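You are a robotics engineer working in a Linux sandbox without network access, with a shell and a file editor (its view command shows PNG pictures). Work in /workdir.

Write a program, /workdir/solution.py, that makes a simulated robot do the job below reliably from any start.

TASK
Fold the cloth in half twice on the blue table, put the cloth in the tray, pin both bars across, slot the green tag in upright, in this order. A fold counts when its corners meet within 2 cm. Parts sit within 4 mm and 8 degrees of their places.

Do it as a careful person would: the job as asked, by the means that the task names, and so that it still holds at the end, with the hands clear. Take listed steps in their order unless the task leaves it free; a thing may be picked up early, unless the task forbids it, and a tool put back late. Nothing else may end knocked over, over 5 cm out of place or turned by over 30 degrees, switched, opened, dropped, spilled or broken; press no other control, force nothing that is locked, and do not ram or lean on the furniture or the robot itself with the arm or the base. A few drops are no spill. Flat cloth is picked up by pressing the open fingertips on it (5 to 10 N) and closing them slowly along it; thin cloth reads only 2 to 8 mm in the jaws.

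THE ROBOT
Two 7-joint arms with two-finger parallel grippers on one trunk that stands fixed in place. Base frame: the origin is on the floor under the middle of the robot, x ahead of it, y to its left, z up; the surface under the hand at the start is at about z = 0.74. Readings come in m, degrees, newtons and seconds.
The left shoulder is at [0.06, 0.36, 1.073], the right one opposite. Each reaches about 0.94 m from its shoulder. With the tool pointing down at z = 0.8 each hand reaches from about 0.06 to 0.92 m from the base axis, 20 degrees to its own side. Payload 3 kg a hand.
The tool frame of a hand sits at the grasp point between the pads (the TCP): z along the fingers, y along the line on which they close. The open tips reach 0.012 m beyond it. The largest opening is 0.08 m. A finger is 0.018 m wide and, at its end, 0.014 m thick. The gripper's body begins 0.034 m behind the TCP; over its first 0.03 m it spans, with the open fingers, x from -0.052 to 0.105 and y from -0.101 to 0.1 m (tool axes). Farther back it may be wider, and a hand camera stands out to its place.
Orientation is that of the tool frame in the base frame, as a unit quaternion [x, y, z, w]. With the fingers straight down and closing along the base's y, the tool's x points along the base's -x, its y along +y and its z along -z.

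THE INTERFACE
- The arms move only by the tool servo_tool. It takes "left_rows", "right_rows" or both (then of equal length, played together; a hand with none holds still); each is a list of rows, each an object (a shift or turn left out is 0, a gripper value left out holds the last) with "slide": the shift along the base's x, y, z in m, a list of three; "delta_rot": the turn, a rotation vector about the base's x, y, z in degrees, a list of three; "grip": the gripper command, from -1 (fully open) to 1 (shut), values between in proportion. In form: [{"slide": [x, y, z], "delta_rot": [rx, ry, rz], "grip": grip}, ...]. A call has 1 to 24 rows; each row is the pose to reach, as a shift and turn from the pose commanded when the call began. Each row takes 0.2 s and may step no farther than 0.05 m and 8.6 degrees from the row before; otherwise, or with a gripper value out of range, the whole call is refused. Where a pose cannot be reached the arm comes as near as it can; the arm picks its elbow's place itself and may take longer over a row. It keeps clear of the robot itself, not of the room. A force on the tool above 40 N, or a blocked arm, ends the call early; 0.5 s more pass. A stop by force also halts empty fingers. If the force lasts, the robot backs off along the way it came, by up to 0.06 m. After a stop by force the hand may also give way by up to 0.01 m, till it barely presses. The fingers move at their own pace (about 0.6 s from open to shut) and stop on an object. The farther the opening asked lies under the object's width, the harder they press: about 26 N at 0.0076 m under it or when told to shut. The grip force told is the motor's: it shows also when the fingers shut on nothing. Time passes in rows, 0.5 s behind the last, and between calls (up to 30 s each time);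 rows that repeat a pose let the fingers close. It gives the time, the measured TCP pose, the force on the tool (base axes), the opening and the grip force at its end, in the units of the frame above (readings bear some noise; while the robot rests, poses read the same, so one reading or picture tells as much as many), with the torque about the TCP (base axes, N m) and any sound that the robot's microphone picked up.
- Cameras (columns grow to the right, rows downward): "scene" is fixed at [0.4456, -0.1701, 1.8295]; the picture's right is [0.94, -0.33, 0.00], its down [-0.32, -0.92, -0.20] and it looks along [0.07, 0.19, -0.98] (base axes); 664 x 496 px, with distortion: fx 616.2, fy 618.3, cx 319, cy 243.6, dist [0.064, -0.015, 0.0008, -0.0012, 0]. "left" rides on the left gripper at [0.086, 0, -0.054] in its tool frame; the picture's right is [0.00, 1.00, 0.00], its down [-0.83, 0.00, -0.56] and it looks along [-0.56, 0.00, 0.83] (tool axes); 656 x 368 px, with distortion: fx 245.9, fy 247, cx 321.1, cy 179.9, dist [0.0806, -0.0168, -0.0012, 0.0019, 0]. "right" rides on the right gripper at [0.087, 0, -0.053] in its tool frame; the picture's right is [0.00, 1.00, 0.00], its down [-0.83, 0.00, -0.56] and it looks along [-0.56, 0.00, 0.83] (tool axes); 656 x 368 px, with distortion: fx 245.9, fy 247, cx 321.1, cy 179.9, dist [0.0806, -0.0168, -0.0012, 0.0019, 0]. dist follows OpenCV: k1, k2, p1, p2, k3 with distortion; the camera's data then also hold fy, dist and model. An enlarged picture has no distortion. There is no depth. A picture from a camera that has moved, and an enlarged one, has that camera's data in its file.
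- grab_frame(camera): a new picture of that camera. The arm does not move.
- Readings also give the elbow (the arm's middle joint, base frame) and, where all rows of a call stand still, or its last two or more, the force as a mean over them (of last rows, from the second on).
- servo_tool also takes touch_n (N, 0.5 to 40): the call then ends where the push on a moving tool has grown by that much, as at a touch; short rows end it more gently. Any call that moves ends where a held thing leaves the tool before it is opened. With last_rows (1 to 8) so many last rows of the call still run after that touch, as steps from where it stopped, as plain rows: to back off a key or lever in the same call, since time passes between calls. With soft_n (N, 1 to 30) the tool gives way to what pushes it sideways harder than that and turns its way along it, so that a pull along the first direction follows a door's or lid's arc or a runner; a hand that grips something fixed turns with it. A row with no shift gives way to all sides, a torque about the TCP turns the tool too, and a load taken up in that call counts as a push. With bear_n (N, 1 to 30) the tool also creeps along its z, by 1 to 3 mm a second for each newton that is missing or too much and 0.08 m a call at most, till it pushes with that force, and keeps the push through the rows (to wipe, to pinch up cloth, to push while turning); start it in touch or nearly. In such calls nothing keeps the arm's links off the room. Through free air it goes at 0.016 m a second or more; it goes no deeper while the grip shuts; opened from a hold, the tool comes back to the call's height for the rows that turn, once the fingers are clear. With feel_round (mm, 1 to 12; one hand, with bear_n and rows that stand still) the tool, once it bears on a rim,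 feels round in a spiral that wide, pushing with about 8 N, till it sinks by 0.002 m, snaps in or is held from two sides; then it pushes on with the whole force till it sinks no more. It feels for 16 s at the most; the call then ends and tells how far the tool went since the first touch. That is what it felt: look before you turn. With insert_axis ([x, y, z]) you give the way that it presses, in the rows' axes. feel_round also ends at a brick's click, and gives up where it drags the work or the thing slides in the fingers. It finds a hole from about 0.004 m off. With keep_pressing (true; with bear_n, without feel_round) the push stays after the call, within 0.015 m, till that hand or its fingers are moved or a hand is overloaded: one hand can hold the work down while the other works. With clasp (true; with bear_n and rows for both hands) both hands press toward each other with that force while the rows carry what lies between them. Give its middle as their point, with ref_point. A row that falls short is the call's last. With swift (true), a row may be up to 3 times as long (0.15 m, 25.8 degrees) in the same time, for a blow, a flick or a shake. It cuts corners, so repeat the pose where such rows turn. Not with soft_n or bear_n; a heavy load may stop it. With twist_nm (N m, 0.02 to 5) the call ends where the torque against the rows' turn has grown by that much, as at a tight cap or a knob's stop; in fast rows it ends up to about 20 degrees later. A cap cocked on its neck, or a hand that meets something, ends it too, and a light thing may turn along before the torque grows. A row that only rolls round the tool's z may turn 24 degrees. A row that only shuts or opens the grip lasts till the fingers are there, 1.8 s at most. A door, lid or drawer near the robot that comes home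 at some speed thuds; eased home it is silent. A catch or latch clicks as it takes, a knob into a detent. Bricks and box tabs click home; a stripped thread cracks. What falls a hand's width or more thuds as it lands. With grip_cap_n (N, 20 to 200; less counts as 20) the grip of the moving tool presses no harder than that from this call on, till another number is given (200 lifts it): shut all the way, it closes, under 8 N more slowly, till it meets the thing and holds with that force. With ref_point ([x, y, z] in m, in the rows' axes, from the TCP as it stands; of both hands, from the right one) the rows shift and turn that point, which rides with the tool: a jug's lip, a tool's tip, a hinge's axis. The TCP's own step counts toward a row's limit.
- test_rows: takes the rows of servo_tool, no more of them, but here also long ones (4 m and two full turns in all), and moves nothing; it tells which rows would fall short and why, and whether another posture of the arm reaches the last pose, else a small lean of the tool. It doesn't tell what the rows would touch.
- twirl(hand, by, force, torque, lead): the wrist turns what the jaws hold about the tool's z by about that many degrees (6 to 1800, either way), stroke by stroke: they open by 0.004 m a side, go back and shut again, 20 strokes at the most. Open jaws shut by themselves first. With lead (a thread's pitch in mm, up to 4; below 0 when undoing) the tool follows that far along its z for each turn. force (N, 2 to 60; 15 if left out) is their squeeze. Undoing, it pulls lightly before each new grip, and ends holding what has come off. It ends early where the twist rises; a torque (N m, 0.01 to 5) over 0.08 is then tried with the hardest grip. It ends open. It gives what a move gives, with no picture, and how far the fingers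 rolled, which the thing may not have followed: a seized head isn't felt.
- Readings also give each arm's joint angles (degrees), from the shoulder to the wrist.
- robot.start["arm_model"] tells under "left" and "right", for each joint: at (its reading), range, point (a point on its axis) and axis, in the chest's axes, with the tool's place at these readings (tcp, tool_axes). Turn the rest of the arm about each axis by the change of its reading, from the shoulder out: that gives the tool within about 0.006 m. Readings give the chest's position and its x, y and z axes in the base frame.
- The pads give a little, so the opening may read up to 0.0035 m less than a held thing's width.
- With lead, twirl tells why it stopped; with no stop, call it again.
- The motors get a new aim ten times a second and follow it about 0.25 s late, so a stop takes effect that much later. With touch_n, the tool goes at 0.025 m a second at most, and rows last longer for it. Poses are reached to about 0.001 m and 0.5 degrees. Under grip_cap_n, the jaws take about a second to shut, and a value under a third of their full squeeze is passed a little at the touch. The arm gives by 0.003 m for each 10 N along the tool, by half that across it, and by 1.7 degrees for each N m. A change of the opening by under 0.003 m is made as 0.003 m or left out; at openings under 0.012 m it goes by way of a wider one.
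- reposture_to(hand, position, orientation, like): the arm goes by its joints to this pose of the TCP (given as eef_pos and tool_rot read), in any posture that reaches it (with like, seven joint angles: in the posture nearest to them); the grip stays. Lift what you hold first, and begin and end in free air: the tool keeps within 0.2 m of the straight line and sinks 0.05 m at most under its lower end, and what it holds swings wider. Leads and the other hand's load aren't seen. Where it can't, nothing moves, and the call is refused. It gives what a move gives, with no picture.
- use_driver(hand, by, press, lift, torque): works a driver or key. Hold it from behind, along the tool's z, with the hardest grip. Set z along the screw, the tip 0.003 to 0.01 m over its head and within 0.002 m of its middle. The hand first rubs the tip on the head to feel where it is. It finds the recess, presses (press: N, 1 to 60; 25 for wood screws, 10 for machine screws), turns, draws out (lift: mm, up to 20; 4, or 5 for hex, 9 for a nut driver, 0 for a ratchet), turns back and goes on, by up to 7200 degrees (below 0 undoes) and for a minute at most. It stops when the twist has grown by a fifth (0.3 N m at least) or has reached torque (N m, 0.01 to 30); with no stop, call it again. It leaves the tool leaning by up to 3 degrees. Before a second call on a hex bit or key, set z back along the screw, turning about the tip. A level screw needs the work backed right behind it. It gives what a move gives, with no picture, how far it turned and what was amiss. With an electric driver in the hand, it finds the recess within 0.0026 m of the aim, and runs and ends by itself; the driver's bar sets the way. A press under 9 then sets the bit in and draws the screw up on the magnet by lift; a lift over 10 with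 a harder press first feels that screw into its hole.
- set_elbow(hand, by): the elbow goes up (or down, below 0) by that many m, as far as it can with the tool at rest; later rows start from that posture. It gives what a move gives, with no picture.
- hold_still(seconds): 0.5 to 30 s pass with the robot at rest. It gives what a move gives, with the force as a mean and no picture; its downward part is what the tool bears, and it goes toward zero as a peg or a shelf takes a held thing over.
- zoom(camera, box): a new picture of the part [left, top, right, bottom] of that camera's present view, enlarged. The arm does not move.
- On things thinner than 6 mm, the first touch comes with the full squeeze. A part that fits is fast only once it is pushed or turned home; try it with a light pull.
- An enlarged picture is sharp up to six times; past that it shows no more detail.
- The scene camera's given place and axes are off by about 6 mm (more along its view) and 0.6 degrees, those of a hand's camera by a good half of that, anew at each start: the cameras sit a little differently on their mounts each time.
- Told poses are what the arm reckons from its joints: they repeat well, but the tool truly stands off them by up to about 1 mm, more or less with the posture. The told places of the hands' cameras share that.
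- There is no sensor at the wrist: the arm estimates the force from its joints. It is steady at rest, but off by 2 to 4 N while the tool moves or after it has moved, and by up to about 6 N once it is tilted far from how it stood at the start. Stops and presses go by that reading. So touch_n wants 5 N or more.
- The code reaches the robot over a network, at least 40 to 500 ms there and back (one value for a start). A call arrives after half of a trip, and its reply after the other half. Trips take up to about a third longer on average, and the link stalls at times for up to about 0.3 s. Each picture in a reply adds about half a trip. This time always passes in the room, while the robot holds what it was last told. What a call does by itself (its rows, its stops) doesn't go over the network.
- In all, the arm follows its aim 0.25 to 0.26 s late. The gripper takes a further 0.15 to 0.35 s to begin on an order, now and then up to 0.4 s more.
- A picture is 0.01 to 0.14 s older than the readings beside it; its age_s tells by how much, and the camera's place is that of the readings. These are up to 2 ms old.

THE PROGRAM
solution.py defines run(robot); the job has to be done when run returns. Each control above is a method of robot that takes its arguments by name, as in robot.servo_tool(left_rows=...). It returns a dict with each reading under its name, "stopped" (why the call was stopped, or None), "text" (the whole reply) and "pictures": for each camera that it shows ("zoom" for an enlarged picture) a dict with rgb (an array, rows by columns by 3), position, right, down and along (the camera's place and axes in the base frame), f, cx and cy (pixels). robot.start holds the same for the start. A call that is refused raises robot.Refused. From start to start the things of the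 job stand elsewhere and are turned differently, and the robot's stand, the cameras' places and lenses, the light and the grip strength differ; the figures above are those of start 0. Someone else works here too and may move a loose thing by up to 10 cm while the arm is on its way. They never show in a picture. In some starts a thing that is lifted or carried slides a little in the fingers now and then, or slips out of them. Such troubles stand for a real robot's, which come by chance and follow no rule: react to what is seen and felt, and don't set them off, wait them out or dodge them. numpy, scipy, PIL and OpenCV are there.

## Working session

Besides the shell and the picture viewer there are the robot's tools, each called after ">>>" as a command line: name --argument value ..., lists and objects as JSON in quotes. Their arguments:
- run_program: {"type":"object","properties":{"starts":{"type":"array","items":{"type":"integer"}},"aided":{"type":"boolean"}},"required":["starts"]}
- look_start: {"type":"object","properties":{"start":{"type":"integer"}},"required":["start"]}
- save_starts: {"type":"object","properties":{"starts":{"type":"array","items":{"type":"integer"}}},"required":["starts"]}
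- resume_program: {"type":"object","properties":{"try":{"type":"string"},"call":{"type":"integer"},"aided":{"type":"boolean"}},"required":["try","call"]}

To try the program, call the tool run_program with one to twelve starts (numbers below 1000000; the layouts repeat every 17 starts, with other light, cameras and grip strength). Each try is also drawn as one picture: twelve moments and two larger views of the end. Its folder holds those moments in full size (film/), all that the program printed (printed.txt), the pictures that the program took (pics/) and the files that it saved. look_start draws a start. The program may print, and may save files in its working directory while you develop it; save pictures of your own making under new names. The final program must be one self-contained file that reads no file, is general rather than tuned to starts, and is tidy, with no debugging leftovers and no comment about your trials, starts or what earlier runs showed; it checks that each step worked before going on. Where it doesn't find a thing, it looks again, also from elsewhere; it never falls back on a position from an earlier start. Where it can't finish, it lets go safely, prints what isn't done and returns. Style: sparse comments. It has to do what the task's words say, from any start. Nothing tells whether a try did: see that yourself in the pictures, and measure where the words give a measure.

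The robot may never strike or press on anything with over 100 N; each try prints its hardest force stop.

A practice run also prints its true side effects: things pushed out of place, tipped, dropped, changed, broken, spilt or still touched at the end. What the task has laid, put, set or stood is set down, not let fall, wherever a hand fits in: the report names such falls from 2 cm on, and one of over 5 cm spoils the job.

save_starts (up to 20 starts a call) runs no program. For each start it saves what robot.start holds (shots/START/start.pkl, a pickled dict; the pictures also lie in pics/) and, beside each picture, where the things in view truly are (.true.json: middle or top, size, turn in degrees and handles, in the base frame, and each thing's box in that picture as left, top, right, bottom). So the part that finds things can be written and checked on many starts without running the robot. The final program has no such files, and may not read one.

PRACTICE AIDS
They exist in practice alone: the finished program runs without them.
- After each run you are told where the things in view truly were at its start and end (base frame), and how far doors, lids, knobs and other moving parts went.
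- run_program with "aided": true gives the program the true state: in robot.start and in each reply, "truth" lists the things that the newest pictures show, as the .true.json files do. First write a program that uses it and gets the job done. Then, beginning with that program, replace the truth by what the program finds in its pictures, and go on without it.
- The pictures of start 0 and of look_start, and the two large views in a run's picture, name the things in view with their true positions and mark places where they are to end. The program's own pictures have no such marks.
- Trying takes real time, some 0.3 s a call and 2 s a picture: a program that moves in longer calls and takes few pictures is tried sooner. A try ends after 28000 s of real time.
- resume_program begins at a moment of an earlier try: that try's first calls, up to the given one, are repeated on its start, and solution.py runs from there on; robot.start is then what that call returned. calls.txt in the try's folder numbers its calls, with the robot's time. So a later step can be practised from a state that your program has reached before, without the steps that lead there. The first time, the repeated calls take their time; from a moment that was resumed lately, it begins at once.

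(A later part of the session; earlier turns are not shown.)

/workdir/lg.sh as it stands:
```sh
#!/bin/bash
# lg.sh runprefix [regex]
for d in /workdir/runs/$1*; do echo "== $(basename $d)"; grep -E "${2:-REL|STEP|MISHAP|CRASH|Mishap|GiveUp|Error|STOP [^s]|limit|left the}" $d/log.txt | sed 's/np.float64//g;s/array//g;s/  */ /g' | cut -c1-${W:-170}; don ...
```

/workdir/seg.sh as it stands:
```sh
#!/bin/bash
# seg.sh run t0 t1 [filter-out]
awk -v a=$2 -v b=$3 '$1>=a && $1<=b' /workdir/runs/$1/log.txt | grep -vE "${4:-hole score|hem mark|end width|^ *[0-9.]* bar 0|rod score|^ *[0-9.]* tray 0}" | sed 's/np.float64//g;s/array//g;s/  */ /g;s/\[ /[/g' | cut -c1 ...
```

```bash
cd /workdir && for s in 72 76 79 82; do W=110 ./lg.sh 097_start$s "REL (C|hover|hem|shifted|trailed|backmiss|dragged|laid|free|pushed)|MISHAP|STOP [^s]" | head -40; done
```

```text
== 097_start72
 190.2 REL C x -43 -31 10 27 | u 201 195 191 202 | L 116 137 193 198 | GAP 108 top 1.007 p22
 196.8 REL hover x -37 -30 -11 -7 | u 203 196 185 198 | L 117 137 177 178 | GAP 68 top 0.931 p23
 196.8 REL hem -9.8 192.4 side -2.6
 198.8 REL shifted x -38 -29 2 6 | u 204 198 187 200 | L 116 137 149 151 | GAP 56 top 0.904 p23
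 200.8 REL trailed x -44 -59 -68 -64 | u 207 203 186 200 | L 112 120 118 120 | GAP 32 top 0.873 p23
 200.8 REL backmiss -14.3 [-1. 4.]
 200.8 REL dragged x -44 -59 -68 -64 | u 207 203 186 200 | L 113 120 118 120 | GAP 32 top 0.873 p24
 204.2 REL laid x -77 -93 -101 -96 | u 208 205 186 201 | L 48 51 51 53 | GAP 33 top 0.807 p24
 209.7 REL free x -87 -103 -110 -105 | u 206 203 184 199 | L 17 20 20 22 | GAP 32 top 0.785 p25
 216.3 REL pushed x -107 -122 -130 -126 | u 202 200 184 199 | L 19 21 22 24 | GAP 29 top 0.782 p25
 239.8 REL C x -28 -29 10 9 | u 200 199 189 199 | L 104 118 206 212 | GAP 114 top 1.008 p29
 246.0 REL hover x -25 -24 -12 -1 | u 201 201 193 204 | L 104 119 190 190 | GAP 89 top 0.944 p30
 246.0 REL hem -6.8 199.8 side 2.4
 248.2 REL shifted x -28 -28 -2 8 | u 202 202 191 203 | L 104 119 137 139 | GAP 50 top 0.892 p30
 250.4 REL trailed x -36 -47 -74 -64 | u 205 205 190 203 | L 97 105 105 107 | GAP 42 top 0.861 p30
 250.4 REL backmiss -24.3 [-0. 11.]
 250.4 REL dragged x -36 -47 -74 -64 | u 205 205 190 203 | L 97 105 105 107 | GAP 42 top 0.861 p31
 253.3 REL laid x -70 -83 -106 -97 | u 206 207 190 203 | L 48 50 51 53 | GAP 40 top 0.808 p31
 258.8 REL free x -75 -90 -116 -106 | u 207 206 190 202 | L 17 19 20 22 | GAP 44 top 0.776 p32
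 265.2 REL pushed x -92 -107 -133 -123 | u 207 205 190 203 | L 19 21 22 24 | GAP 44 top 0.778 p32
 290.0 REL C x -31 -31 8 12 | u 200 203 202 199 | L 74 91 236 247 | GAP 178 top 1.007 p37
 295.8 REL hover x -33 -30 -21 -12 | u 200 204 201 207 | L 74 91 211 211 | GAP 139 top 0.964 p38
 295.8 REL hem -17.1 204.8 side -20.0
 299.5 REL shifted x -31 -28 1 9 | u 199 203 220 226 | L 74 91 116 118 | GAP 65 top 0.87 p38
 301.5 REL trailed x -36 -46 -69 -61 | u 204 208 220 227 | L 64 67 86 88 | GAP 43 top 0.84 p38
 301.5 REL backmiss -25.6 [-4. 6.]
 301.5 REL dragged x -35 -46 -69 -61 | u 204 208 220 227 | L 64 67 86 88 | GAP 44 top 0.84 p39
 304.7 REL laid x -39 -50 -100 -92 | u 207 211 220 226 | L 33 33 51 53 | GAP 65 top 0.806 p39
 309.9 REL free x -47 -58 -109 -102 | u 204 208 221 227 | L -3 -6 20 22 | GAP 68 top 0.778 p40
 318.2 REL pushed x -53 -67 -127 -119 | u 204 206 220 227 | L -2 -8 22 24 | GAP 79 top 0.776 p40
 337.8 MISHAP clamp the cloth is not seen hanging from the rod
 346.6 MISHAP clamp the cloth is not seen hanging from the rod
 355.4 MISHAP clamp the cloth is not seen hanging from the rod
 364.2 MISHAP clamp the cloth is not seen hanging from the rod
== 097_start76
 90.5 MISHAP lay_out_rod stopped in row 5 (right hand): the held thing left the tool; the commanded pose is no
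 217.8 REL C x -30 -29 13 27 | u 206 201 193 202 | L 117 136 193 200 | GAP 101 top 1.006 p24
 224.3 REL hover x -25 -25 -10 -7 | u 209 204 188 200 | L 118 137 178 179 | GAP 65 top 0.931 p25
 224.3 REL hem -8.4 195.0 side -7.6
 226.3 REL shifted x -27 -25 -5 0 | u 210 206 197 208 | L 118 138 146 149 | GAP 41 top 0.901 p25
 228.3 REL trailed x -45 -62 -72 -67 | u 213 210 196 208 | L 111 118 117 119 | GAP 32 top 0.87 p25
 228.3 REL backmiss -12.9 [2. 8.]
 228.3 REL dragged x -45 -62 -72 -67 | u 213 210 196 208 | L 112 118 117 119 | GAP 32 top 0.87 p26
 231.6 REL laid x -79 -96 -104 -99 | u 214 212 197 208 | L 48 50 51 53 | GAP 30 top 0.805 p26
 233.4 mv l [ 537.4 -119.1 798.4] w44.1 F[0 1 0] J[ 33 43 12 100 -7 34 -43] STOP out of reach
 233.4 STOP ['left hand out of reach, approached as far as the arm can: row 1 (row 1: the arm would meet the o
== 097_start79
 88.8 MISHAP lay_out_rod the bar was moved
 209.8 REL C x -39 -38 11 23 | u 202 196 191 203 | L 116 134 193 199 | GAP 104 top 1.007 p24
 216.2 REL hover x -39 -36 -11 -4 | u 202 197 188 203 | L 115 134 175 176 | GAP 70 top 0.93 p25
 216.2 REL hem -7.0 194.4 side 1.4
 217.8 REL shifted x -35 -31 -1 5 | u 204 199 185 202 | L 116 134 150 152 | GAP 54 top 0.906 p25
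 219.8 REL trailed x -41 -53 -72 -66 | u 206 205 183 201 | L 113 121 120 122 | GAP 39 top 0.875 p25
 219.8 REL backmiss -19.0 [1. 8.]
 219.8 REL dragged x -41 -53 -72 -67 | u 206 205 183 201 | L 114 121 120 122 | GAP 39 top 0.875 p26
 223.1 REL laid x -71 -86 -105 -99 | u 206 206 184 202 | L 48 52 50 53 | GAP 41 top 0.806 p26
 228.5 REL free x -78 -92 -112 -106 | u 206 206 184 202 | L 17 21 19 22 | GAP 41 top 0.798 p27
 234.4 REL pushed x -95 -110 -129 -124 | u 206 206 184 202 | L 18 22 20 23 | GAP 41 top 0.793 p27
 257.6 REL C x -26 -24 2 15 | u 204 196 192 190 | L 117 136 192 206 | GAP 99 top 1.007 p31
 264.0 REL hover x -27 -24 -12 -5 | u 205 197 190 195 | L 117 136 172 172 | GAP 60 top 0.925 p32
 264.0 REL hem -9.1 192.2 side -2.4
 265.5 REL shifted x -30 -29 -0 6 | u 205 197 192 197 | L 117 135 155 157 | GAP 54 top 0.91 p32
 267.5 REL trailed x -36 -49 -68 -64 | u 207 197 191 198 | L 114 124 123 126 | GAP 37 top 0.879 p32
 267.5 REL backmiss -23.6 [-2. 4.]
 267.5 REL dragged x -36 -49 -68 -64 | u 207 197 191 198 | L 113 124 123 126 | GAP 37 top 0.879 p33
 270.9 REL laid x -64 -81 -101 -96 | u 205 198 191 198 | L 49 50 50 53 | GAP 40 top 0.806 p33
 280.6 REL free x -72 -88 -109 -104 | u 207 200 193 199 | L 18 19 19 22 | GAP 40 top 0.779 p34
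 286.7 REL pushed x -92 -107 -127 -124 | u 205 199 191 198 | L 19 21 21 24 | GAP 38 top 0.781 p34
 309.1 REL C x -28 -30 0 18 | u 204 197 192 180 | L 98 121 208 225 | GAP 137 top 1.005 p38
 315.1 REL hover x -28 -29 2 -3 | u 205 199 192 186 | L 98 122 198 198 | GAP 105 top 0.949 p39
 315.1 REL hem 1.8 183.6 side -13.0
 317.6 REL shifted x -27 -29 4 -0 | u 205 199 203 200 | L 98 121 130 132 | GAP 45 top 0.883 p39
 319.6 REL trailed x -37 -58 -65 -70 | u 208 204 203 200 | L 92 97 98 100 | GAP 35 top 0.852 p39
 319.6 REL backmiss -18.7 [0. 0.]
 319.6 REL dragged x -37 -58 -65 -70 | u 208 204 203 200 | L 92 97 98 100 | GAP 35 top 0.852 p40
 322.6 REL laid x -69 -89 -96 -101 | u 210 205 203 200 | L 48 50 51 53 | GAP 34 top 0.805 p40
 328.1 REL free x -82 -101 -105 -110 | u 209 203 201 199 | L 19 20 21 23 | GAP 30 top 0.791 p41
 334.2 REL pushed x -93 -112 -113 -118 | u 205 196 195 192 | L 20 21 22 24 | GAP 28 top 0.798 p41
 358.3 REL C x -32 -32 8 10 | u 217 212 201 205 | L 104 121 209 218 | GAP 122 top 1.006 p46
 364.2 REL hover x -27 -26 -4 -7 | u 217 213 202 206 | L 105 123 194 196 | GAP 94 top 0.947 p47
 364.2 REL hem -5.4 203.0 side -8.4
 366.6 REL shifted x -30 -31 0 -2 | u 218 213 211 215 | L 106 123 131 134 | GAP 40 top 0.884 p47
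 368.8 REL trailed x -45 -61 -69 -71 | u 220 216 210 214 | L 97 101 101 103 | GAP 27 top 0.853 p47
 368.8 REL backmiss -13.4 [5. 4.]
 368.8 REL dragged x -45 -61 -69 -71 | u 220 216 210 214 | L 97 101 101 103 | GAP 27 top 0.853 p48
 371.7 REL laid x -77 -93 -100 -103 | u 223 218 211 215 | L 48 50 50 53 | GAP 28 top 0.805 p48
== 097_start82
 232.8 REL C x -25 -22 15 26 | u 205 198 193 204 | L 121 138 194 201 | GAP 95 top 1.006 p23
 240.5 REL hover x -26 -23 -9 -4 | u 206 199 191 206 | L 122 139 180 180 | GAP 62 top 0.931 p24
 240.5 REL hem -7.8 199.0 side -1.6
 243.2 REL shifted x -22 -18 0 5 | u 206 200 189 206 | L 122 139 148 150 | GAP 39 top 0.901 p24
 245.6 REL trailed x -52 -66 -70 -64 | u 211 204 188 207 | L 109 117 119 117 | GAP 31 top 0.871 p24
 245.6 REL backmiss -6.8 [1. 6.]
 245.6 REL dragged x -52 -66 -70 -64 | u 211 204 188 207 | L 109 117 119 117 | GAP 31 top 0.871 p25
 249.8 REL laid x -84 -99 -102 -97 | u 212 206 188 207 | L 48 51 52 53 | GAP 30 top 0.807 p25
 256.4 REL free x -90 -105 -108 -103 | u 214 208 189 208 | L 17 20 20 22 | GAP 31 top 0.795 p26
 264.1 REL pushed x -87 -103 -107 -100 | u 220 216 197 215 | L 19 22 22 24 | GAP 30 top 0.795 p26
 290.6 REL C x -31 -27 8 16 | u 211 202 195 196 | L 119 139 195 209 | GAP 103 top 1.005 p30
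 298.3 REL hover x -31 -25 8 12 | u 212 205 194 200 | L 118 139 188 188 | GAP 83 top 0.939 p31
 298.3 REL hem 7.6 197.8 side -11.2
 301.4 REL shifted x -24 -19 1 7 | u 214 206 205 212 | L 119 139 138 141 | GAP 38 top 0.892 p31
 303.7 REL trailed x -49 -68 -67 -62 | u 218 211 205 212 | L 106 107 109 110 | GAP 22 top 0.861 p31
 303.7 REL backmiss -6.4 [-1. 2.]
 303.7 REL dragged x -50 -68 -67 -62 | u 218 211 205 212 | L 106 107 109 110 | GAP 22 top 0.861 p32
 308.1 REL laid x -86 -103 -99 -94 | u 223 213 205 212 | L 50 50 52 53 | GAP 22 top 0.804 p32
 314.9 REL free x -94 -112 -108 -103 | u 221 212 204 211 | L 19 19 21 22 | GAP 22 top 0.782 p33
 325.5 REL pushed x -110 -127 -125 -120 | u 218 209 203 210 | L 20 20 21 23 | GAP 21 top 0.777 p33
 357.9 REL C x -27 -19 14 18 | u 223 210 199 195 | L 99 122 209 225 | GAP 137 top 1.005 p39
 371.5 REL hover x -28 -16 6 -1 | u 222 211 200 198 | L 100 122 202 202 | GAP 110 top 0.957 p41
 371.5 REL hem -2.8 199.0 side -20.0
 375.3 REL shifted x -25 -18 12 5 | u 223 211 219 218 | L 99 122 124 127 | GAP 46 top 0.882 p41
 377.9 REL trailed x -44 -65 -56 -64 | u 227 215 219 218 | L 89 95 94 96 | GAP 25 top 0.851 p41
 377.9 REL backmiss -11.2 [ 1. -4.]
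 377.9 REL dragged x -44 -65 -56 -64 | u 227 215 219 218 | L 89 95 94 96 | GAP 25 top 0.851 p42
 382.0 REL laid x -78 -97 -86 -94 | u 229 216 219 218 | L 47 48 48 50 | GAP 23 top 0.804 p42
 387.0 REL free x -77 -98 -86 -94 | u 229 216 219 218 | L 47 48 48 50 | GAP 24 top 0.8 p43
 423.4 REL C x -27 -20 8 15 | u 231 215 213 211 | L 104 127 212 228 | GAP 132 top 1.021 p47
 437.1 REL hover x -31 -22 -3 -7 | u 231 216 212 213 | L 105 128 202 204 | GAP 103 top 0.954 p49
 437.1 REL hem -5.9 204.6 side -20.0
 440.9 REL shifted x -18 -19 8 2 | u 233 218 232 233 | L 104 125 122 125 | GAP 32 top 0.876 p49
 443.6 REL trailed x -49 -72 -61 -67 | u 235 220 232 233 | L 91 93 92 94 | GAP 28 top 0.845 p49
 443.6 REL backmiss -5.3 [-3. 5.]
 443.6 REL dragged x -49 -72 -61 -67 | u 235 220 232 233 | L 91 93 92 94 | GAP 28 top 0.845 p50
 447.6 REL laid x -83 -101 -92 -99 | u 234 218 232 233 | L 48 48 49 51 | GAP 24 top 0.802 p50
 452.8 REL free x -84 -102 -93 -100 | u 233 218 231 233 | L 48 48 49 51 | GAP 24 top 0.8 p51
 477.2 MISHAP clamp the rod's tip is not to be seen
```

```bash
cd /workdir && for s in 71 77 78; do W=150 ./lg.sh 097_start$s "grip |ERR bar|in hand|HELD|MISHAP|STOP [^s]|STEP|survey" | head -44; done; ls dev
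```

```text
== 097_start71
 0.0 STEP prepare call 0
 3.8 survey [ 0.4 -0.29 0.74] (([ 0.56, -0.09, 0.74]), -4.0) (([0.6 , 0.28, 0.78]), (-0.1927548330292564)) None []
 35.8 survey [ 0.4 -0.3 0.74] (([ 0.55, -0.1 , 0.74]), -6.0) (([0.6 , 0.28, 0.78]), (-0.1927548330292564)) (([0.7 , 0.05, 0.81]), 90) [(([ 0.85, -0.06
 35.8 STEP fold_lengthwise call 20
 66.0 STEP hang_on_rod call 33
 76.5 ERR bar [1.3 0.2] -0.6
 76.5 grip None [(([ 0.79, -0.1 , 0.76]), 93.0)]
== 097_start77
 0.0 STEP prepare call 0
 3.8 survey [ 0.4 -0.34 0.74] (([ 0.56, -0.12, 0.74]), -4.0) (([0.59, 0.23, 0.78]), (0.18400950251217124)) None []
 38.5 survey [ 0.4 -0.35 0.74] (([ 0.57, -0.14, 0.74]), -4.0) (([0.59, 0.23, 0.78]), (0.18400950251217124)) (([ 0.7 , -0. , 0.81]), 90) []
 38.5 STEP fold_lengthwise call 20
 87.0 STEP hang_on_rod call 33
 97.7 ERR bar [ 0.6 -1. ] 0.4
 97.7 grip 0.085 [(([ 0.87, -0.1 , 0.76]), 90.0)]
 106.1 MISHAP lay_out_rod stopped in row 1 (right hand): the force on the tool passed its limit at 40 N (the readings are from after the stop); the co
 116.7 ERR bar [ 0.3 -0.6] 0.1
 116.7 grip None [(([ 0.88, -0.1 , 0.76]), 93.0)]
 132.5 ERR bar [-0.4 -0.2] 0.8
 132.5 grip 0.085 [(([ 0.87, -0.1 , 0.76]), 93.0)]
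 141.5 in hand [ 4.25 -0.25 0. ]
 141.5 HELD keeper bar [85.1 -0.6 -5. ] yaw -0.7 tilt 0 [0.74, 0.756]
 141.5 MISHAP lay_out_rod the bar was moved
 149.6 ERR bar [ 0.2 -0.2] 0.8
 149.6 grip 0.085 [(([ 0.87, -0.1 , 0.76]), 93.0)]
 158.4 in hand [ 4.25 -0.25 0. ]
 158.4 HELD keeper bar [85.1 -0.5 -5. ] yaw 0.0 tilt 0 [0.74, 0.756]
 158.4 MISHAP lay_out_rod the bar was moved
 167.1 ERR bar [ 0.3 -0.3] -0.1
 167.1 grip 0.085 [(([ 0.87, -0.1 , 0.76]), 93.0)]
 175.7 MISHAP lay_out_rod stopped in row 1 (right hand): the force on the tool passed its limit at 40 N (the readings are from after the stop); the co
 179.2 CRASH line 221, in steps | note("STEP", name, "call", robot.n); step() | ~~~~^^ | File "solution.py", line 1235, in hang_on_rod | self.attempt(
== 097_start78
 0.0 STEP prepare call 0
 3.9 survey [ 0.4 -0.3 0.74] (([ 0.56, -0.08, 0.74]), 2.0) (([0.59, 0.26, 0.78]), (0.321038742968792)) None []
 40.9 survey [ 0.4 -0.3 0.74] (([ 0.57, -0.08, 0.74]), 2.0) (([0.59, 0.26, 0.78]), (0.321038742968792)) (([0.7 , 0.05, 0.81]), 90) []
 40.9 STEP fold_lengthwise call 20
 77.1 STEP hang_on_rod call 33
 91.1 ERR bar [-1.1 1. ] 0.1
 91.1 grip 0.085 [(([ 0.84, -0.02, 0.76]), 87.0)]
 100.5 in hand [5. 0.75 0. ]
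 100.5 HELD keeper bar [84.2 -1.2 -5. ] yaw -0.1 tilt 0 [0.74, 0.756]
 100.5 MISHAP lay_out_rod the bar was moved
 109.2 ERR bar [-2.1 0.8] -0.1
 109.2 grip 0.085 [(([ 0.84, -0.02, 0.76]), 87.0)]
 119.2 in hand [ 5. 1. -0.]
 119.2 HELD keeper bar [84.3 -0.9 -5.2] yaw -0.8 tilt 0 [0.74, 0.756]
 119.2 MISHAP lay_out_rod the bar was moved
 128.0 ERR bar [-1.2 0.7] 0.4
 128.0 grip 0.085 [(([ 0.84, -0.03, 0.76]), 87.0)]
 137.4 in hand [ 5.75 1. -0. ]
 137.4 HELD keeper bar [84.4 -1. -4.9] yaw -0.2 tilt 0 [0.74, 0.756]
 137.4 MISHAP lay_out_rod the bar was moved
 146.2 ERR bar [-1.3 0.9] -0.1
 146.2 grip 0.085 [(([ 0.84, -0.01, 0.76]), 87.0)]
 155.7 MISHAP lay_out_rod the bar was missed
 159.2 CRASH ^^^^^^^^^^^^^^^^^^^^^^^^^^^^^^^^^^^^^^^^^^^^^^^^^^^^^^^^^^^^^^^^^^^^^^^^^^^^^^^^^^^^^^^^^^^^^^^^^^^^^^^^^^^^^^^^^^^^^^^ | File "solution.
c.py
d1.py
e1.py
e10.py
e11.py
e12.py
e13.py
e14.py
e15.py
e16.py
e17.py
e18.py
e19.py
e2.py
e20.py
e21.py
e22.py
e23.py
e24.py
e25.py
e26.py
e27.py
e28.py
e29.py
e3.py
e30.py
e31.py
e32.py
e33.py
e34.py
e35.py
e36.py
e37.py
e38.py
e39.py
e4.py
e40.py
e41.py
e5.py
e6.py
e7.py
e8.py
e9.py
f.py
h.py
lay.py
lib.py
mounts.pkl
p1.py
queue.txt
r1.py
r2.py
r3.py
x0.py
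x1.py
x2.py
x3.py
xr.py
```

```bash
cd /workdir && W=170 ./seg.sh 097_start77 87 145; W=170 ./seg.sh 097_start78 91 103;  W=170 ./seg.sh 097_start78 146 160; W=170 ./seg.sh 097_start71 66 100 | head -40; ls runs/097_start71 | head -30
```

```text
 87.0 mv l [579.4 17.6 858.5] w40.3 F[1 -2 0] J[16 32 20 108 -21 46 -42] | r [579.1 -279.4 857.3] w40.3 F[0 -1 -2] J[15 17 -6 132 -7 32 -74] 
 87.0 REL draped L [2. 10. -2.] R [-3. 9. -1.] from rod None top 0.757
 87.0 STEP hang_on_rod call 33
 89.4 mv l [579.3 17.4 918.2] w40.3 F[1 -2 -2] J[14 26 22 108 -18 52 -44] 
 93.6 mv l [420.2 503.4 1047.2] w80.0 F[1 -2 -1] J[-19 -27 -3 149 -2 58 -20] 
 94.5 mv r [579.3 -279.7 876.4] w40.3 F[1 0 -1] J[15 15 -6 132 -7 35 -74] 
 97.7 mv r [764.3 -152. 938.6] w80.0 F[0 -1 0] J[26 46 -14 70 12 71 11] 
 97.7 pic 010_r
 97.7 ERR bar [0.6 -1. ] 0.4
 97.7 grip 0.085 [(([0.87, -0.1 , 0.76]), 90.0)]
 101.9 mv r [765. -265.8 823. ] w32.5 F[1 0 2] J[3 46 4 87 4 46 -90] 
 103.1 mv r [765.5 -265.6 778.5] w32.5 F[1 -1 1] J[3 51 4 85 4 43 -90] 
 105.0 mv r [765. -265.7 753.1] w32.5 F[0 0 2] J[3 54 4 84 4 41 -90] 
 106.1 mv r [764.9 -265.9 753.2] w1.5 F[1 0 1] J[3 54 4 84 4 41 -90] STOP stopped in row 1 (right hand): the force on the tool passed its limit at 40 N (t
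 106.1 MISHAP lay_out_rod stopped in row 1 (right hand): the force on the tool passed its limit at 40 N (the readings are from after the stop); the commanded pose is now 
 107.6 mv r [764.9 -265.9 753.1] w34.1 F[0 0 0] J[3 54 4 84 4 41 -90] 
 109.4 mv r [764.7 -265.8 879.7] w34.1 F[1 0 -1] J[2 41 5 88 3 51 -89] 
 111.0 mv l [419.4 504.2 1047.2] w80.0 F[1 -1 0] J[-19 -27 -3 149 -2 58 -20] 
 114.7 mv r [745.4 -179.4 957.7] w80.0 F[1 -1 0] J[23 38 -11 79 9 68 10] 
 114.7 pic 011_r
 116.7 mv r [811. -166.6 957.1] w80.0 F[1 -1 -1] J[19 55 -10 50 10 78 11] 
 116.7 pic 012_r
 116.7 ERR bar [0.3 -0.6] 0.1
 116.7 grip None [(([0.88, -0.1 , 0.76]), 93.0)]
 119.2 mv r [870. -255.5 847.2] w20.1 F[0 1 1] J[11 62 -8 58 12 50 -20] 
 120.7 mv r [871.2 -255. 783.4] w20.1 F[0 -1 0] J[11 70 -7 53 12 47 -20] 
 122.9 mv r [871.1 -255.4 769.7] w20.1 F[0 0 2] J[10 72 -7 52 12 47 -20] STOP stopped in row 7 (right hand): the force on the tool changed by as much as was a
 124.3 mv r [871.4 -254.5 769.7] w20.1 F[-1 0 7] J[10 72 -7 51 12 47 -20] 
 129.0 mv r [798.8 -310.4 769.5] w20.1 F[4 0 8] J[8 54 -5 86 14 30 -27] 
 130.7 mv r [797.1 -311. 874.8] w20.1 F[0 0 -1] J[8 42 -6 90 12 39 -25] 
 132.5 mv r [748.4 -221.2 953.4] w79.7 F[1 0 0] J[20 38 -12 81 9 67 6] 
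 132.5 pic 013_r
 132.5 ERR bar [-0.4 -0.2] 0.8
 132.5 grip 0.085 [(([0.87, -0.1 , 0.76]), 93.0)]
 137.1 mv r [797.5 -298.9 820.8] w32.5 F[1 -1 1] J[-3 54 9 74 -3 54 -106] 
 138.3 mv r [797.8 -299.3 775.6] w32.5 F[0 0 2] J[-2 58 9 72 -3 51 -106] 
 140.2 mv r [797.5 -299.4 753. ] w32.2 F[-2 -1 6] J[-2 61 9 71 -3 50 -106] 
 141.5 mv r [798.2 -299.3 753. ] w21.4 F[0 -1 5] J[-2 61 9 71 -3 50 -106] 
 141.5 pic 014_r
 141.5 in hand [4.25 -0.25 0. ]
 141.5 HELD keeper bar [85.1 -0.6 -5. ] yaw -0.7 tilt 0 [0.74, 0.756]
 141.5 MISHAP lay_out_rod the bar was moved
 143.0 mv r [797.1 -299.8 752.9] w32.9 F[-3 -1 8] J[-2 61 9 71 -3 50 -106] 
 144.6 mv r [796.8 -299.3 874.1] w33.5 F[1 -2 0] J[-4 49 10 75 -3 59 -105] 
 91.1 mv r [722.5 -154.4 955. ] w80.2 F[1 2 1] J[38 38 -28 84 20 68 6] 
 91.1 pic 011_r
 91.1 ERR bar [-1.1 1. ] 0.1
 91.1 grip 0.085 [(([0.84, -0.02, 0.76]), 87.0)]
 95.6 mv r [740.6 -237. 822.9] w33.1 F[0 3 1] J[15 43 -7 93 15 44 -93] 
 97.1 mv r [740.5 -236.9 777.8] w33.1 F[0 1 0] J[14 48 -6 91 15 41 -93] 
 99.1 mv r [740.9 -237.4 753.2] w33.1 F[0 2 2] J[14 51 -5 90 15 39 -93] 
 100.5 mv r [740.9 -237.2 753. ] w21.7 F[0 2 4] J[14 51 -5 90 15 39 -93] 
 100.5 pic 012_r
 100.5 in hand [5. 0.75 0. ]
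 100.5 HELD keeper bar [84.2 -1.2 -5. ] yaw -0.1 tilt 0 [0.74, 0.756]
 100.5 MISHAP lay_out_rod the bar was moved
 102.5 mv r [740.6 -237.3 752.9] w33.8 F[0 2 2] J[14 51 -5 90 15 39 -93] 
 146.2 mv r [720.8 -152.7 954.7] w79.8 F[0 1 0] J[35 37 -24 84 17 67 8] 
 146.2 pic 017_r
 146.2 ERR bar [-1.3 0.9] -0.1
 146.2 grip 0.085 [(([0.84, -0.01, 0.76]), 87.0)]
 150.7 mv r [734.9 -236.5 823.3] w32.7 F[1 2 1] J[12 42 -4 95 12 43 -90] 
 152.1 mv r [735.9 -237.7 777.5] w32.7 F[0 1 2] J[12 47 -3 93 12 40 -90] 
 154.2 mv r [735.5 -237. 753.2] w32.7 F[2 1 2] J[12 50 -2 92 12 38 -90] 
 155.7 mv r [735.5 -237. 753.2] w0.0 F[2 1 2] J[12 50 -2 92 12 38 -90] 
 155.7 MISHAP lay_out_rod the bar was missed
 157.3 mv r [735.5 -237. 753.3] w33.8 F[2 1 2] J[12 50 -2 92 12 38 -90] 
 159.2 mv r [735.6 -237.5 876.6] w33.8 F[2 1 0] J[13 37 -4 95 11 48 -89] 
 159.2 CRASH ^^^^^^^^^^^^^^^^^^^^^^^^^^^^^^^^^^^^^^^^^^^^^^^^^^^^^^^^^^^^^^^^^^^^^^^^^^^^^^^^^^^^^^^^^^^^^^^^^^^^^^^^^^^^^^^^^^^^^^^ | File "solution.py", line 221, in st
 66.0 mv l [579.4 67.7 858.7] w40.3 F[2 0 1] J[12 28 19 115 -20 43 -46] | r [578.8 -227.1 858.8] w40.0 F[0 -2 0] J[36 20 -20 129 3 34 -76] 
 66.0 REL draped L [1. 9. -2.] R [-3. 10. -1.] from rod None top 0.757
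 66.0 STEP hang_on_rod call 33
 68.3 mv l [579.7 67.2 918.8] w40.3 F[0 -1 0] J[10 22 21 114 -16 50 -49] 
 72.3 mv l [420.5 504.5 1048.4] w80.0 F[0 -1 1] J[-20 -26 -2 149 -1 58 -21] 
 73.1 mv r [579.2 -227.8 877.8] w40.0 F[0 -1 0] J[36 17 -21 129 2 37 -75] 
 76.5 mv r [804.2 -71.3 951.6] w80.0 F[0 -1 0] J[33 58 -25 50 24 72 12] 
 76.5 pic 010_r
 76.5 ERR bar [1.3 0.2] -0.6
 76.5 grip None [(([0.79, -0.1 , 0.76]), 93.0)]
 78.5 mv r [842.5 -145.7 846.3] w19.8 F[0 0 0] J[29 65 -25 56 24 55 8] 
 80.0 mv r [842.8 -146.3 781. ] w19.8 F[0 -1 1] J[29 72 -25 52 27 52 7] 
 82.0 mv r [843.3 -146.9 769.9] w19.8 F[0 0 1] J[28 74 -25 50 27 52 8] STOP stopped in row 7 (right hand): the force on the tool changed by as much as was a
 83.4 mv r [844. -146.1 769.8] w20.0 F[-2 -2 6] J[28 74 -25 50 26 52 8] 
 87.8 mv r [791.6 -240.8 770. ] w20.0 F[2 -1 9] J[28 58 -23 83 29 36 -5] 
 89.5 mv r [788.9 -241.1 874.2] w19.8 F[0 0 0] J[31 46 -26 87 24 44 -3] 
 91.3 mv r [768.4 -96.9 952.4] w80.0 F[0 0 1] J[34 53 -24 58 22 78 12] 
 91.3 pic 011_r
 93.3 mv r [720.9 -96.4 1083.9] w80.0 F[0 0 0] J[38 37 -26 65 17 86 14] 
 93.3 pic 012_r
 96.1 mv r [762.3 -133.1 1027.6] w80.0 F[0 0 2] J[31 44 -20 62 10 81 -46] 
 96.1 pic 013_r
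 98.9 mv r [574.6 -99.2 1095.5] w80.0 F[0 -1 0] J[50 8 -25 105 6 73 23] 
 98.9 pic 014_r
001_s.pkl
001_s.png
002_l.pkl
002_l.png
003_l.pkl
003_l.png
004_l.pkl
004_l.png
005_r.pkl
005_r.png
006_r.pkl
006_r.png
007_r.pkl
007_r.png
008_l.pkl
008_l.png
009_r.pkl
009_r.png
010_r.pkl
010_r.png
011_r.pkl
011_r.png
012_r.pkl
012_r.png
013_r.pkl
013_r.png
014_r.pkl
014_r.png
015_r.pkl
015_r.png
```

```bash
cd /workdir && W=260 ./seg.sh 097_start76 0 12 | head -12;  W=260 ./seg.sh 097_start76 196 240 | grep -E "mv|STOP"; grep -h "STOP \[" runs/09[5-7]*/log.txt | cut -c1-420
```

```text
 0.0 STEP prepare call 0
 2.8 mv l [418.8 503.8 1049.6] w80.1 F[2 -1 1] J[-7 -28 -14 149 -8 58 -16] | r [419.4 -504.1 1050.1] w80.1 F[1 1 0] J[-7 -28 -14 149 -8 58 -16] 
 4.0 mv l [419.7 504. 1050.2] w80.1 F[0 0 2] J[-22 -27 0 149 0 58 -22] STOP settle
 4.0 pic 001_s
 4.0 ERR tray [1.7 -13.7] -0.58
 4.0 survey [0.35 -0.41 0.74] (([0.51, -0.2 , 0.74]), -4.0) (([0.55, 0.15, 0.78]), (-0.5767080827303127)) None []
 4.0 ERR corner [-4. -8.]
 9.7 mv l [533.3 -89.5 932.2] w80.1 F[0 1 -1] J[23 29 23 102 -14 52 -108] 
 9.7 pic 002_l
 197.8 mv r [438.9 -264.4 994.4] w21.3 F[1 1 0] J[51 -28 -40 154 -17 47 -58] 
 199.8 mv r [439. -272.1 994.5] w21.3 F[1 1 0] J[52 -29 -42 154 -18 48 -64] 
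 201.2 mv l [420.2 503.9 1048.6] w59.8 F[-1 1 0] J[-19 -27 -2 149 -1 57 -21] 
 205.2 mv l [439.3 59.3 1023.2] w59.8 F[0 0 0] J[22 -10 15 138 10 48 -60] 
 207.4 mv l [439. 33.1 1021.8] w59.8 F[0 2 0] J[28 -10 8 143 45 37 -88] 
 209.0 mv l [457.4 34.3 941.1] w59.8 F[0 2 0] J[29 2 8 141 55 29 -101] 
 210.4 mv l [438.5 -1.8 1023.5] w59.8 F[-1 0 0] J[31 -3 12 131 7 48 -52] 
 212.0 mv l [439.1 -112.4 1023.3] w59.8 F[0 1 0] J[35 10 16 114 1 51 -40] 
 213.4 mv l [438.9 -111.8 997.9] w59.8 F[0 1 1] J[35 12 16 116 1 47 -40] 
 217.8 mv l [439.1 -111.7 998.2] w25.2 F[-1 1 2] J[35 12 16 116 1 48 -40] 
 219.8 mv l [399.1 -111.9 998.1] w25.2 F[2 1 2] J[36 8 17 121 2 46 -37] | r [399.2 -272.1 994.7] w21.3 F[1 -1 -2] J[48 -37 -38 160 -21 51 -61] 
 222.7 mv l [468.5 -111.6 923.6] w25.2 F[1 1 3] J[34 22 15 114 -2 40 -41] | r [468.5 -272.2 920.4] w21.3 F[0 0 0] J[63 -12 -54 153 -7 33 -75] 
 224.3 mv l [448.2 -111.4 923.5] w25.2 F[2 0 0] J[35 20 16 117 -2 39 -39] | r [448. -272.3 920.2] w21.3 F[1 -1 -1] J[60 -16 -52 156 -12 33 -71] 
 226.3 mv l [435.5 -118.5 892.2] w24.8 F[0 1 0] J[36 23 15 118 -4 35 -37] | r [435.3 -279.6 890.1] w21.3 F[0 0 0] J[62 -12 -55 160 -9 27 -74] 
 228.3 mv l [505.8 -119.4 861.3] w24.8 F[-1 2 0] J[34 33 13 107 -5 37 -41] | r [505.6 -280.2 859.5] w21.3 F[0 -1 -1] J[70 15 -57 145 37 30 -109] 
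 230.3 mv l [536.8 -119.2 810.7] w24.8 F[-1 1 -1] J[33 42 12 100 -6 35 -43] | r [537. -280.1 808.3] w21.3 F[-1 -2 0] J[57 28 -43 137 52 31 -120] 
 231.6 mv l [537.5 -119.2 796. ] w24.8 F[0 1 3] J[34 43 12 100 -7 34 -43] | r [537.5 -279.8 793.8] w21.3 F[1 -1 0] J[52 29 -39 136 54 30 -121] 
 232.6 mv l [537.5 -119.2 796. ] w44.1 F[0 1 3] J[34 43 12 100 -7 34 -43] 
 233.4 mv l [537.4 -119.1 798.4] w44.1 F[0 1 0] J[33 43 12 100 -7 34 -43] STOP out of reach
 233.4 STOP ['left hand out of reach, approached as far as the arm can: row 1 (row 1: the arm would meet the other arm; short by 0.023 m and 0.0 degrees)'] [[33.4, 43.0, 11.9, 100.0, -6.6, 33.7, -43.1]]
 115.7 STOP ["right hand out of reach, approached as far as the arm can: row 3 (row 3: the arm would meet the robot's body; short by 0.008 m and 0.0 degrees)"] [[-17.2, 4.5, 39.7, 168.5, -62.6, 5.7, 84.5]]
 262.2 STOP ['left hand out of reach, approached as far as the arm can: row 1 (row 1: the arm would meet the other arm; short by 0.01 m and 0.0 degrees)'] [[31.8, 35.9, 14.8, 100.9, -6.6, 40.4, -41.5]]
 235.9 STOP ['left hand out of reach, approached as far as the arm can: row 1 (row 1: the arm would meet the other arm; short by 0.01 m and 0.0 degrees)'] [[27.0, 28.1, 15.0, 113.9, -3.9, 35.3, -46.6]]
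 213.8 STOP ['left hand out of reach, approached as far as the arm can: row 1 (row 1: the arm would meet the other arm; short by 0.004 m and 0.0 degrees)'] [[27.8, 26.3, 14.8, 115.9, -3.8, 34.9, -45.9]]
 226.1 STOP ['left hand out of reach, approached as far as the arm can: row 1 (row 1: the arm would meet the other arm; short by 0.006 m and 0.0 degrees)'] [[34.3, 47.1, 15.2, 80.3, -8.9, 49.7, -40.0]]
 232.0 STOP ['left hand out of reach, approached as far as the arm can: row 3 (row 3: the arm would meet the other arm; short by 0.017 m and 0.0 degrees)'] [[33.7, 45.4, 14.0, 86.4, -7.7, 45.8, -41.5]]
 202.5 STOP ["right hand out of reach, approached as far as the arm can: row 5 (row 5: the arm would meet the robot's body; short by 0.004 m and 0.0 degrees)"] [[-17.1, 4.4, 39.1, 168.8, -63.7, 5.4, 85.1]]
 208.4 STOP ["right hand out of reach, approached as far as the arm can: row 3 (row 3: the arm would meet the robot's body; short by 0.008 m and 0.0 degrees)"] [[-18.3, 4.8, 39.7, 168.3, -66.6, 5.6, 87.4]]
 334.0 STOP ['right hand out of reach, approached as far as the arm can: row 5 (row 5: the arm is stretched; short by 0.008 m and 2.0 degrees)'] [[30.9, 79.2, -10.4, 27.9, 2.0, 52.7, -53.3]]
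 353.2 STOP ['right hand out of reach, approached as far as the arm can: row 5 (row 5: the arm is stretched; short by 0.008 m and 2.0 degrees)'] [[30.1, 79.0, -7.6, 27.8, -0.7, 53.1, -53.0]]
 372.6 STOP ['right hand out of reach, approached as far as the arm can: row 5 (row 5: the arm is stretched; short by 0.007 m and 1.0 degrees)'] [[29.8, 79.1, -6.2, 28.0, -2.5, 52.5, -52.2]]
 392.1 STOP ['right hand out of reach, approached as far as the arm can: row 5 (row 5: the arm is stretched; short by 0.007 m and 1.0 degrees)'] [[29.0, 78.2, -3.7, 29.4, -5.0, 51.8, -51.9]]
 411.6 STOP ['right hand out of reach, approached as far as the arm can: row 5 (row 5: the arm is stretched; short by 0.006 m and 1.0 degrees)'] [[29.4, 77.0, -4.2, 31.7, -4.8, 50.5, -52.0]]
 233.4 STOP ['left hand out of reach, approached as far as the arm can: row 1 (row 1: the arm would meet the other arm; short by 0.023 m and 0.0 degrees)'] [[33.4, 43.0, 11.9, 100.0, -6.6, 33.7, -43.1]]
```

```bash
cd /workdir && for f in e20 e25 e28 e30 e32 e34 e36 e38 e40 e41; do echo "--- $f"; head -c 700 dev/$f.py; done; grep -l "draped" runs/*/log.txt | wc -l
```

```text
--- e20
def rel4(name,k,u,v,o):
    A=(k-o)@np.array([u,v,Z]).T*1000; g=max(np.linalg.norm(k[i]-k[j]) for i in range(4) for j in range(i))
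    print('REL',name,A.round().astype(int).tolist(),'GAP %.0f'%(g*1000))
def second(b,g,O):
    h='right'; k=K(b,'scene'); v=unit(flat(k[0]+k[3]-k[1]-k[2],0)); u=V(v[1],-v[0],0); yaw=ang(u)
    l=flat(k[[0,3]].mean(0)); r=flat(k[[1,2]].mean(0)); w0=g('w0',0.04); n=8; ins=g('ins',0.045)
    p=r+u*ins+v*g('e',0.03); q=ori(yaw,g('pitch',0),g('r0',0))
    b.move(right=(p+Z*0.08,q),left=(l+u*0.05+v*0.2+Z*0.17,ori(-90+180,0) if 0 else ori(yaw,0)),grip=G(w0)); b.go(h,p+Z*0.025,step=0.02)
    b.go(h,b.cmd[h][0]-Z*0.018,step=0.002,touch_n=5); p0=b.cmd[h][0]
    b.play({h:--- e25
def gap(k): return max(np.linalg.norm(k[i]-k[j]) for i in range(4) for j in range(i))*1000
def say(b,name,hang=False,cam='scene',pic=None):
    k=(shot(b,cam,name,pic) if cam!='scene' else None)
    if k is None: k=K(b)
    print('REL %6s'%name,modes(k,*handframe(b),hang),W(b),'top',b.thing('cloth')['top_z'],'ctr',b.thing('cloth')['centre'],'GAP %.0f'%gap(k)); return k
def mid(b): return (b.cmd['left'][0]+b.cmd['right'][0])/2
def lay(b,g,z):
    drape(b,H,-EX,g('run',0.19),z,22); shift(b,-EX*g('drag',0.02),step=0.006)
def let(b,g): b.grips(H,[G(g('wo',0.03))]*2,grip_cap_n=200); shift(b,Z*0.06,step=0.02)
def chain(b,g,O):
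    trial(b,g,{})
    shift(b,Z*0.17,step=0.012,hold=2); say(b,'hang',T--- e28
def flare(b,k):
    o,u,v=handframe(b); return (k[0]+k[3]-k[1]-k[2])@v*500
def laypath(b,g,base):
    m=(base['left'][0]+base['right'][0])/2; N=22; out=[]; d=dirv(180+g('obl',0)); z0=m[2]; ze=g('ze',0.762)
    for t in np.arange(0,N+1)/N:
        x=np.interp(t,g('tx',[0,1]),g('xs',[0,0.19])); z=z0+(ze-z0)*(t**1.3 if 'zs' not in g.__self__ else np.interp(t,g('tx'),g('zs')))
        r=rx(g('tilt',0)*min(1,2.5*(1-t))*1.0)*rz(g('yaw',0)*(1-t))
        c=flat(m+d*x,z)+Z*abs(np.sin(np.radians(g('tilt',0))))*0.05*(1-t)
        out.append({h:(c+r.apply(base[h][0]-m),r*base[h][1]) for h in H})
    return out
def run(robot):
    b=Bot(robot); P=popq(); g=P.get; O=V(0,0,0)
    trial(b,g,{})
    shift(b--- e30
def flare(b,k):
    o,u,v=handframe(b); return (k[0]+k[3]-k[1]-k[2])@v*500
def ridge(b,g,m,u,v):
    yaw=ang(u); c=m+u*g('cu',0.06); P={'left':g('pushL',0.03),'right':g('pushR',0.0)}; s=g('gapf',0.075)/2
    T={'left':(c+v*(s+(P['left']+P['right'])/2),ori(yaw-90,g('phl',-20))),'right':(c-v*(s+(P['left']+P['right'])/2),ori(yaw+90,g('phr',-20)))}
    if 'x0' in g.__self__: T={h:(p+v*(g('x0')-(T['left'][0]-c)@v),q) for h,(p,q) in T.items()}
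    b.move(**{h:(flat(p,0.83)+(p-c)*0.4,q) for h,(p,q) in T.items()},grip=-1)
    b.move(**{h:(flat(p,0.765),q) for h,(p,q) in T.items()},step=0.025)
    for h in T: b.go(h,b.cmd[h][0]-V(0,0,0.016),step=0.002,touch_n=5)
    n=g('np',12); D={'left':-v*P['left--- e32
def gap(k): return max(np.linalg.norm(k[i]-k[j]) for i in range(4) for j in range(i))*1000
def W(b): return 'w %.1f %.1f'%(b.width('left')*1000,b.width('right')*1000)
def mid(b): return (b.cmd['left'][0]+b.cmd['right'][0])/2
def KK(b):
    for cam in ('right','left','scene'):
        b.snap(cam); c=b.thing('cloth')
        if c: return np.array(c['own_corners'])
def rep1(b,name,hang=False):
    k=KK(b); u=-EX; A=np.array([u if not hang else Z,EY]).T*1000
    print('REL %6s'%name,'L',((k[0]-k[3])@A).round(),'R',((k[1]-k[2])@A).round(),'mean',(k.mean(0)*1000).round(),'top',b.thing('cloth')['top_z'],W(b)); return k
def say(b,name,hang=False,pic=None):
    if pic: shot(b,pic,name)
    k=KK(b); l--- e34
def relay2(b,g,O,rod):
    k=KK(b); sd=g('sd',1)
    y=rod[1]+g('dy',0)+mid(b)[1]-k[:,1].mean()
    swing(b,V(O[0]+(0.395 if sd>0 else 0.53),y,0.885),g('dyaw',0),speed=0.02); rep1(b,'hang1',True)
    drape(b,H,sd*EX,0.15,0.762)
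    b.grips(H,[G(0.04)]*2); shift(b,Z*0.1,step=0.025); k=rep1(b,'over'); shot(b,'right','over'); return k
def line(b,d,pts,step=0.012):
    S=dict(b.cmd); z0=mid(b)[2]; P=np.array([(0,z0)]+list(pts)); s=np.r_[0,np.cumsum(np.linalg.norm(np.diff(P,axis=0),axis=1))]
    n=int(np.ceil(s[-1]/step)); Q=[(np.interp(t,s,P[:,0]),np.interp(t,s,P[:,1])-z0) for t in np.arange(1,n+1)/n*s[-1]]
    b.play({h:[(p+d*x+Z*z,q,None) for x,z in Q] for h,(p,q) in S.items()})
def grab(b,g,r--- e36
def relay2(b,g,O,rod):
    k=KK(b)
    y=rod[1]+g('dy',-0.01)+mid(b)[1]-k[:,1].mean()
    swing(b,V(O[0]+0.555,y,0.885),g('dyaw',0),speed=0.02); rep1(b,'hang1',True)
    drape(b,H,-EX,0.15,0.762)
    b.grips(H,[G(0.04)]*2); shift(b,Z*0.1,step=0.025); k=rep1(b,'over'); return k
def line(b,d,pts,step=0.012,hs=H):
    S={h:b.cmd[h] for h in hs}; z0=b.cmd[hs[-1]][0][2]; P=np.array([(0,z0)]+list(pts)); s=np.r_[0,np.cumsum(np.linalg.norm(np.diff(P,axis=0),axis=1))]
    n=int(np.ceil(s[-1]/step)); Q=[(np.interp(t,s,P[:,0]),np.interp(t,s,P[:,1])-z0) for t in np.arange(1,n+1)/n*s[-1]]
    b.play({h:[(p+d*x+Z*z,q,None) for x,z in Q] for h,(p,q) in S.items()})
def clamp(b,g,p,q):
    w=g('w',0.046)
   --- e38
def relay2(b,g,O,rod):
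    k=KK(b)
    y=rod[1]+g('dy',-0.008)+mid(b)[1]-k[:,1].mean()
    swing(b,V(O[0]+0.545,y,0.885),g('dyaw',0),speed=0.02); rep1(b,'hang1',True)
    drape(b,H,-EX,0.15,0.762)
    b.grips(H,[G(0.04)]*2); shift(b,Z*0.1,step=0.025); k=rep1(b,'over'); return k
def line(b,d,pts,step=0.012,hs=H):
    S={h:b.cmd[h] for h in hs}; z0=b.cmd[hs[-1]][0][2]; P=np.array([(0,z0)]+list(pts)); s=np.r_[0,np.cumsum(np.linalg.norm(np.diff(P,axis=0),axis=1))]
    n=int(np.ceil(s[-1]/step)); Q=[(np.interp(t,s,P[:,0]),np.interp(t,s,P[:,1])-z0) for t in np.arange(1,n+1)/n*s[-1]]
    b.play({h:[(p+d*x+Z*z,q,None) for x,z in Q] for h,(p,q) in S.items()})
def clamp(b,g,p,q):
    b.go('left',p+Z*0--- e40
def relay2(b,g,O,rod):
    k=KK(b)
    y=rod[1]+g('dy',-0.008)+mid(b)[1]-k[:,1].mean()
    swing(b,V(O[0]+0.545,y,0.885),g('dyaw',0),speed=0.02); rep1(b,'hang1',True)
    drape(b,H,-EX,0.15,0.762)
    b.grips(H,[G(0.04)]*2); shift(b,Z*0.1,step=0.025); k=rep1(b,'over'); return k
def line(b,d,pts,step=0.012,hs=H):
    S={h:b.cmd[h] for h in hs}; z0=b.cmd[hs[-1]][0][2]; P=np.array([(0,z0)]+list(pts)); s=np.r_[0,np.cumsum(np.linalg.norm(np.diff(P,axis=0),axis=1))]
    n=int(np.ceil(s[-1]/step)); Q=[(np.interp(t,s,P[:,0]),np.interp(t,s,P[:,1])-z0) for t in np.arange(1,n+1)/n*s[-1]]
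    b.play({h:[(p+d*x+Z*z,q,None) for x,z in Q] for h,(p,q) in S.items()})
def clamp(b,g,p,q):
    u=unit(flat(p-b.c--- e41
def relay2(b,g,O,rod):
    k=KK(b)
    y=rod[1]+g('dy',-0.008)+mid(b)[1]-k[:,1].mean()
    swing(b,V(O[0]+0.545,y,0.885),g('dyaw',0),speed=0.02); rep1(b,'hang1',True)
    drape(b,H,-EX,0.15,0.762)
    b.grips(H,[G(0.04)]*2); shift(b,Z*0.1,step=0.025); k=rep1(b,'over'); return k
def line(b,d,pts,step=0.012,hs=H):
    S={h:b.cmd[h] for h in hs}; z0=b.cmd[hs[-1]][0][2]; P=np.array([(0,z0)]+list(pts)); s=np.r_[0,np.cumsum(np.linalg.norm(np.diff(P,axis=0),axis=1))]
    n=int(np.ceil(s[-1]/step)); Q=[(np.interp(t,s,P[:,0]),np.interp(t,s,P[:,1])-z0) for t in np.arange(1,n+1)/n*s[-1]]
    b.play({h:[(p+d*x+Z*z,q,None) for x,z in Q] for h,(p,q) in S.items()})
def clamp(b,g,p,q):
    u=unit(flat(p-b.c50
```

```bash
cd /workdir && cat t_lays.py; ls runs | sed 's/_start.*//' | uniq -c | tail -22 | tr '\n' ' '
```

```text
import glob,re,sys,numpy as np
np.set_printoptions(precision=0,suppress=True,linewidth=220)
def P(l):
    m=re.search(r'x (.*?) \| u (.*?) \| L (.*?) \| GAP (\d+)',l); return np.array([[float(v) for v in m[i].split()] for i in (1,2,3)]), int(m[4])
f=lambda a:" ".join("%3.0f"%v for v in a)
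for d in sorted(sum([glob.glob('runs/%s*'%a) for a in sys.argv[1:]],[])):
    try: L=open(d+'/log.txt').read().split('\n')
    except: continue
    cur={};n=0
    for l in L:
        m=re.search(r'REL (\w+)',l)
        if not m: continue
        k=m[1]
        if k=='C' and '|' in l: cur={'C':P(l)[0],'h':[],'m':[]}; n+=1
        elif not cur: continue
        elif k=='back': cur['b']=[float(v) for v in re.findall(r'-?[\d.]+',l.split('back')[1])]
        elif k=='hover': cur['h'].append(P(l)[0])
        elif k=='miss': cur['m'].append([float(v) for v in l.split('miss')[1].split()])
        elif k=='laid': cur['laid']=P(l)
        elif k in('free','TABLE') and 'laid' in cur and cur['h']:
            fr=P(l); h0,h=cur['h'][0],cur['h'][-1]; la=cur['laid'][0]; ref=lambda a:a-a[3]
            print(d[5:].replace('start','s').ljust(8),n,'T' if fr[0][2][3]>40 else '.','h0u',f(h0[1]),'n',len(cur['h']),'tip %.0f'%cur.get('b',[0])[0],'| hu',f(h[1]),'hx',f([h[0][0]-h[0][1],h[0][2]-h[0][3]]),'| du',f(la[1]-h[1]),'x',f(ref(la[0])[:3]),'G%2d'%cur['laid'][1],'| du',f(fr[0][1]-la[1]),'dx',f((ref(fr[0][0])-ref(la[0]))[:3]),'G%2d'%fr[1]); cur={}
      1 076       1 077       2 078       2 079       2 080       2 081       2 082       2 083       2 084       1 085       1 086       2 087       2 088       2 089       4 090       1 091       1 092       1 093       1 094       8 095      12 096       8 097 
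```

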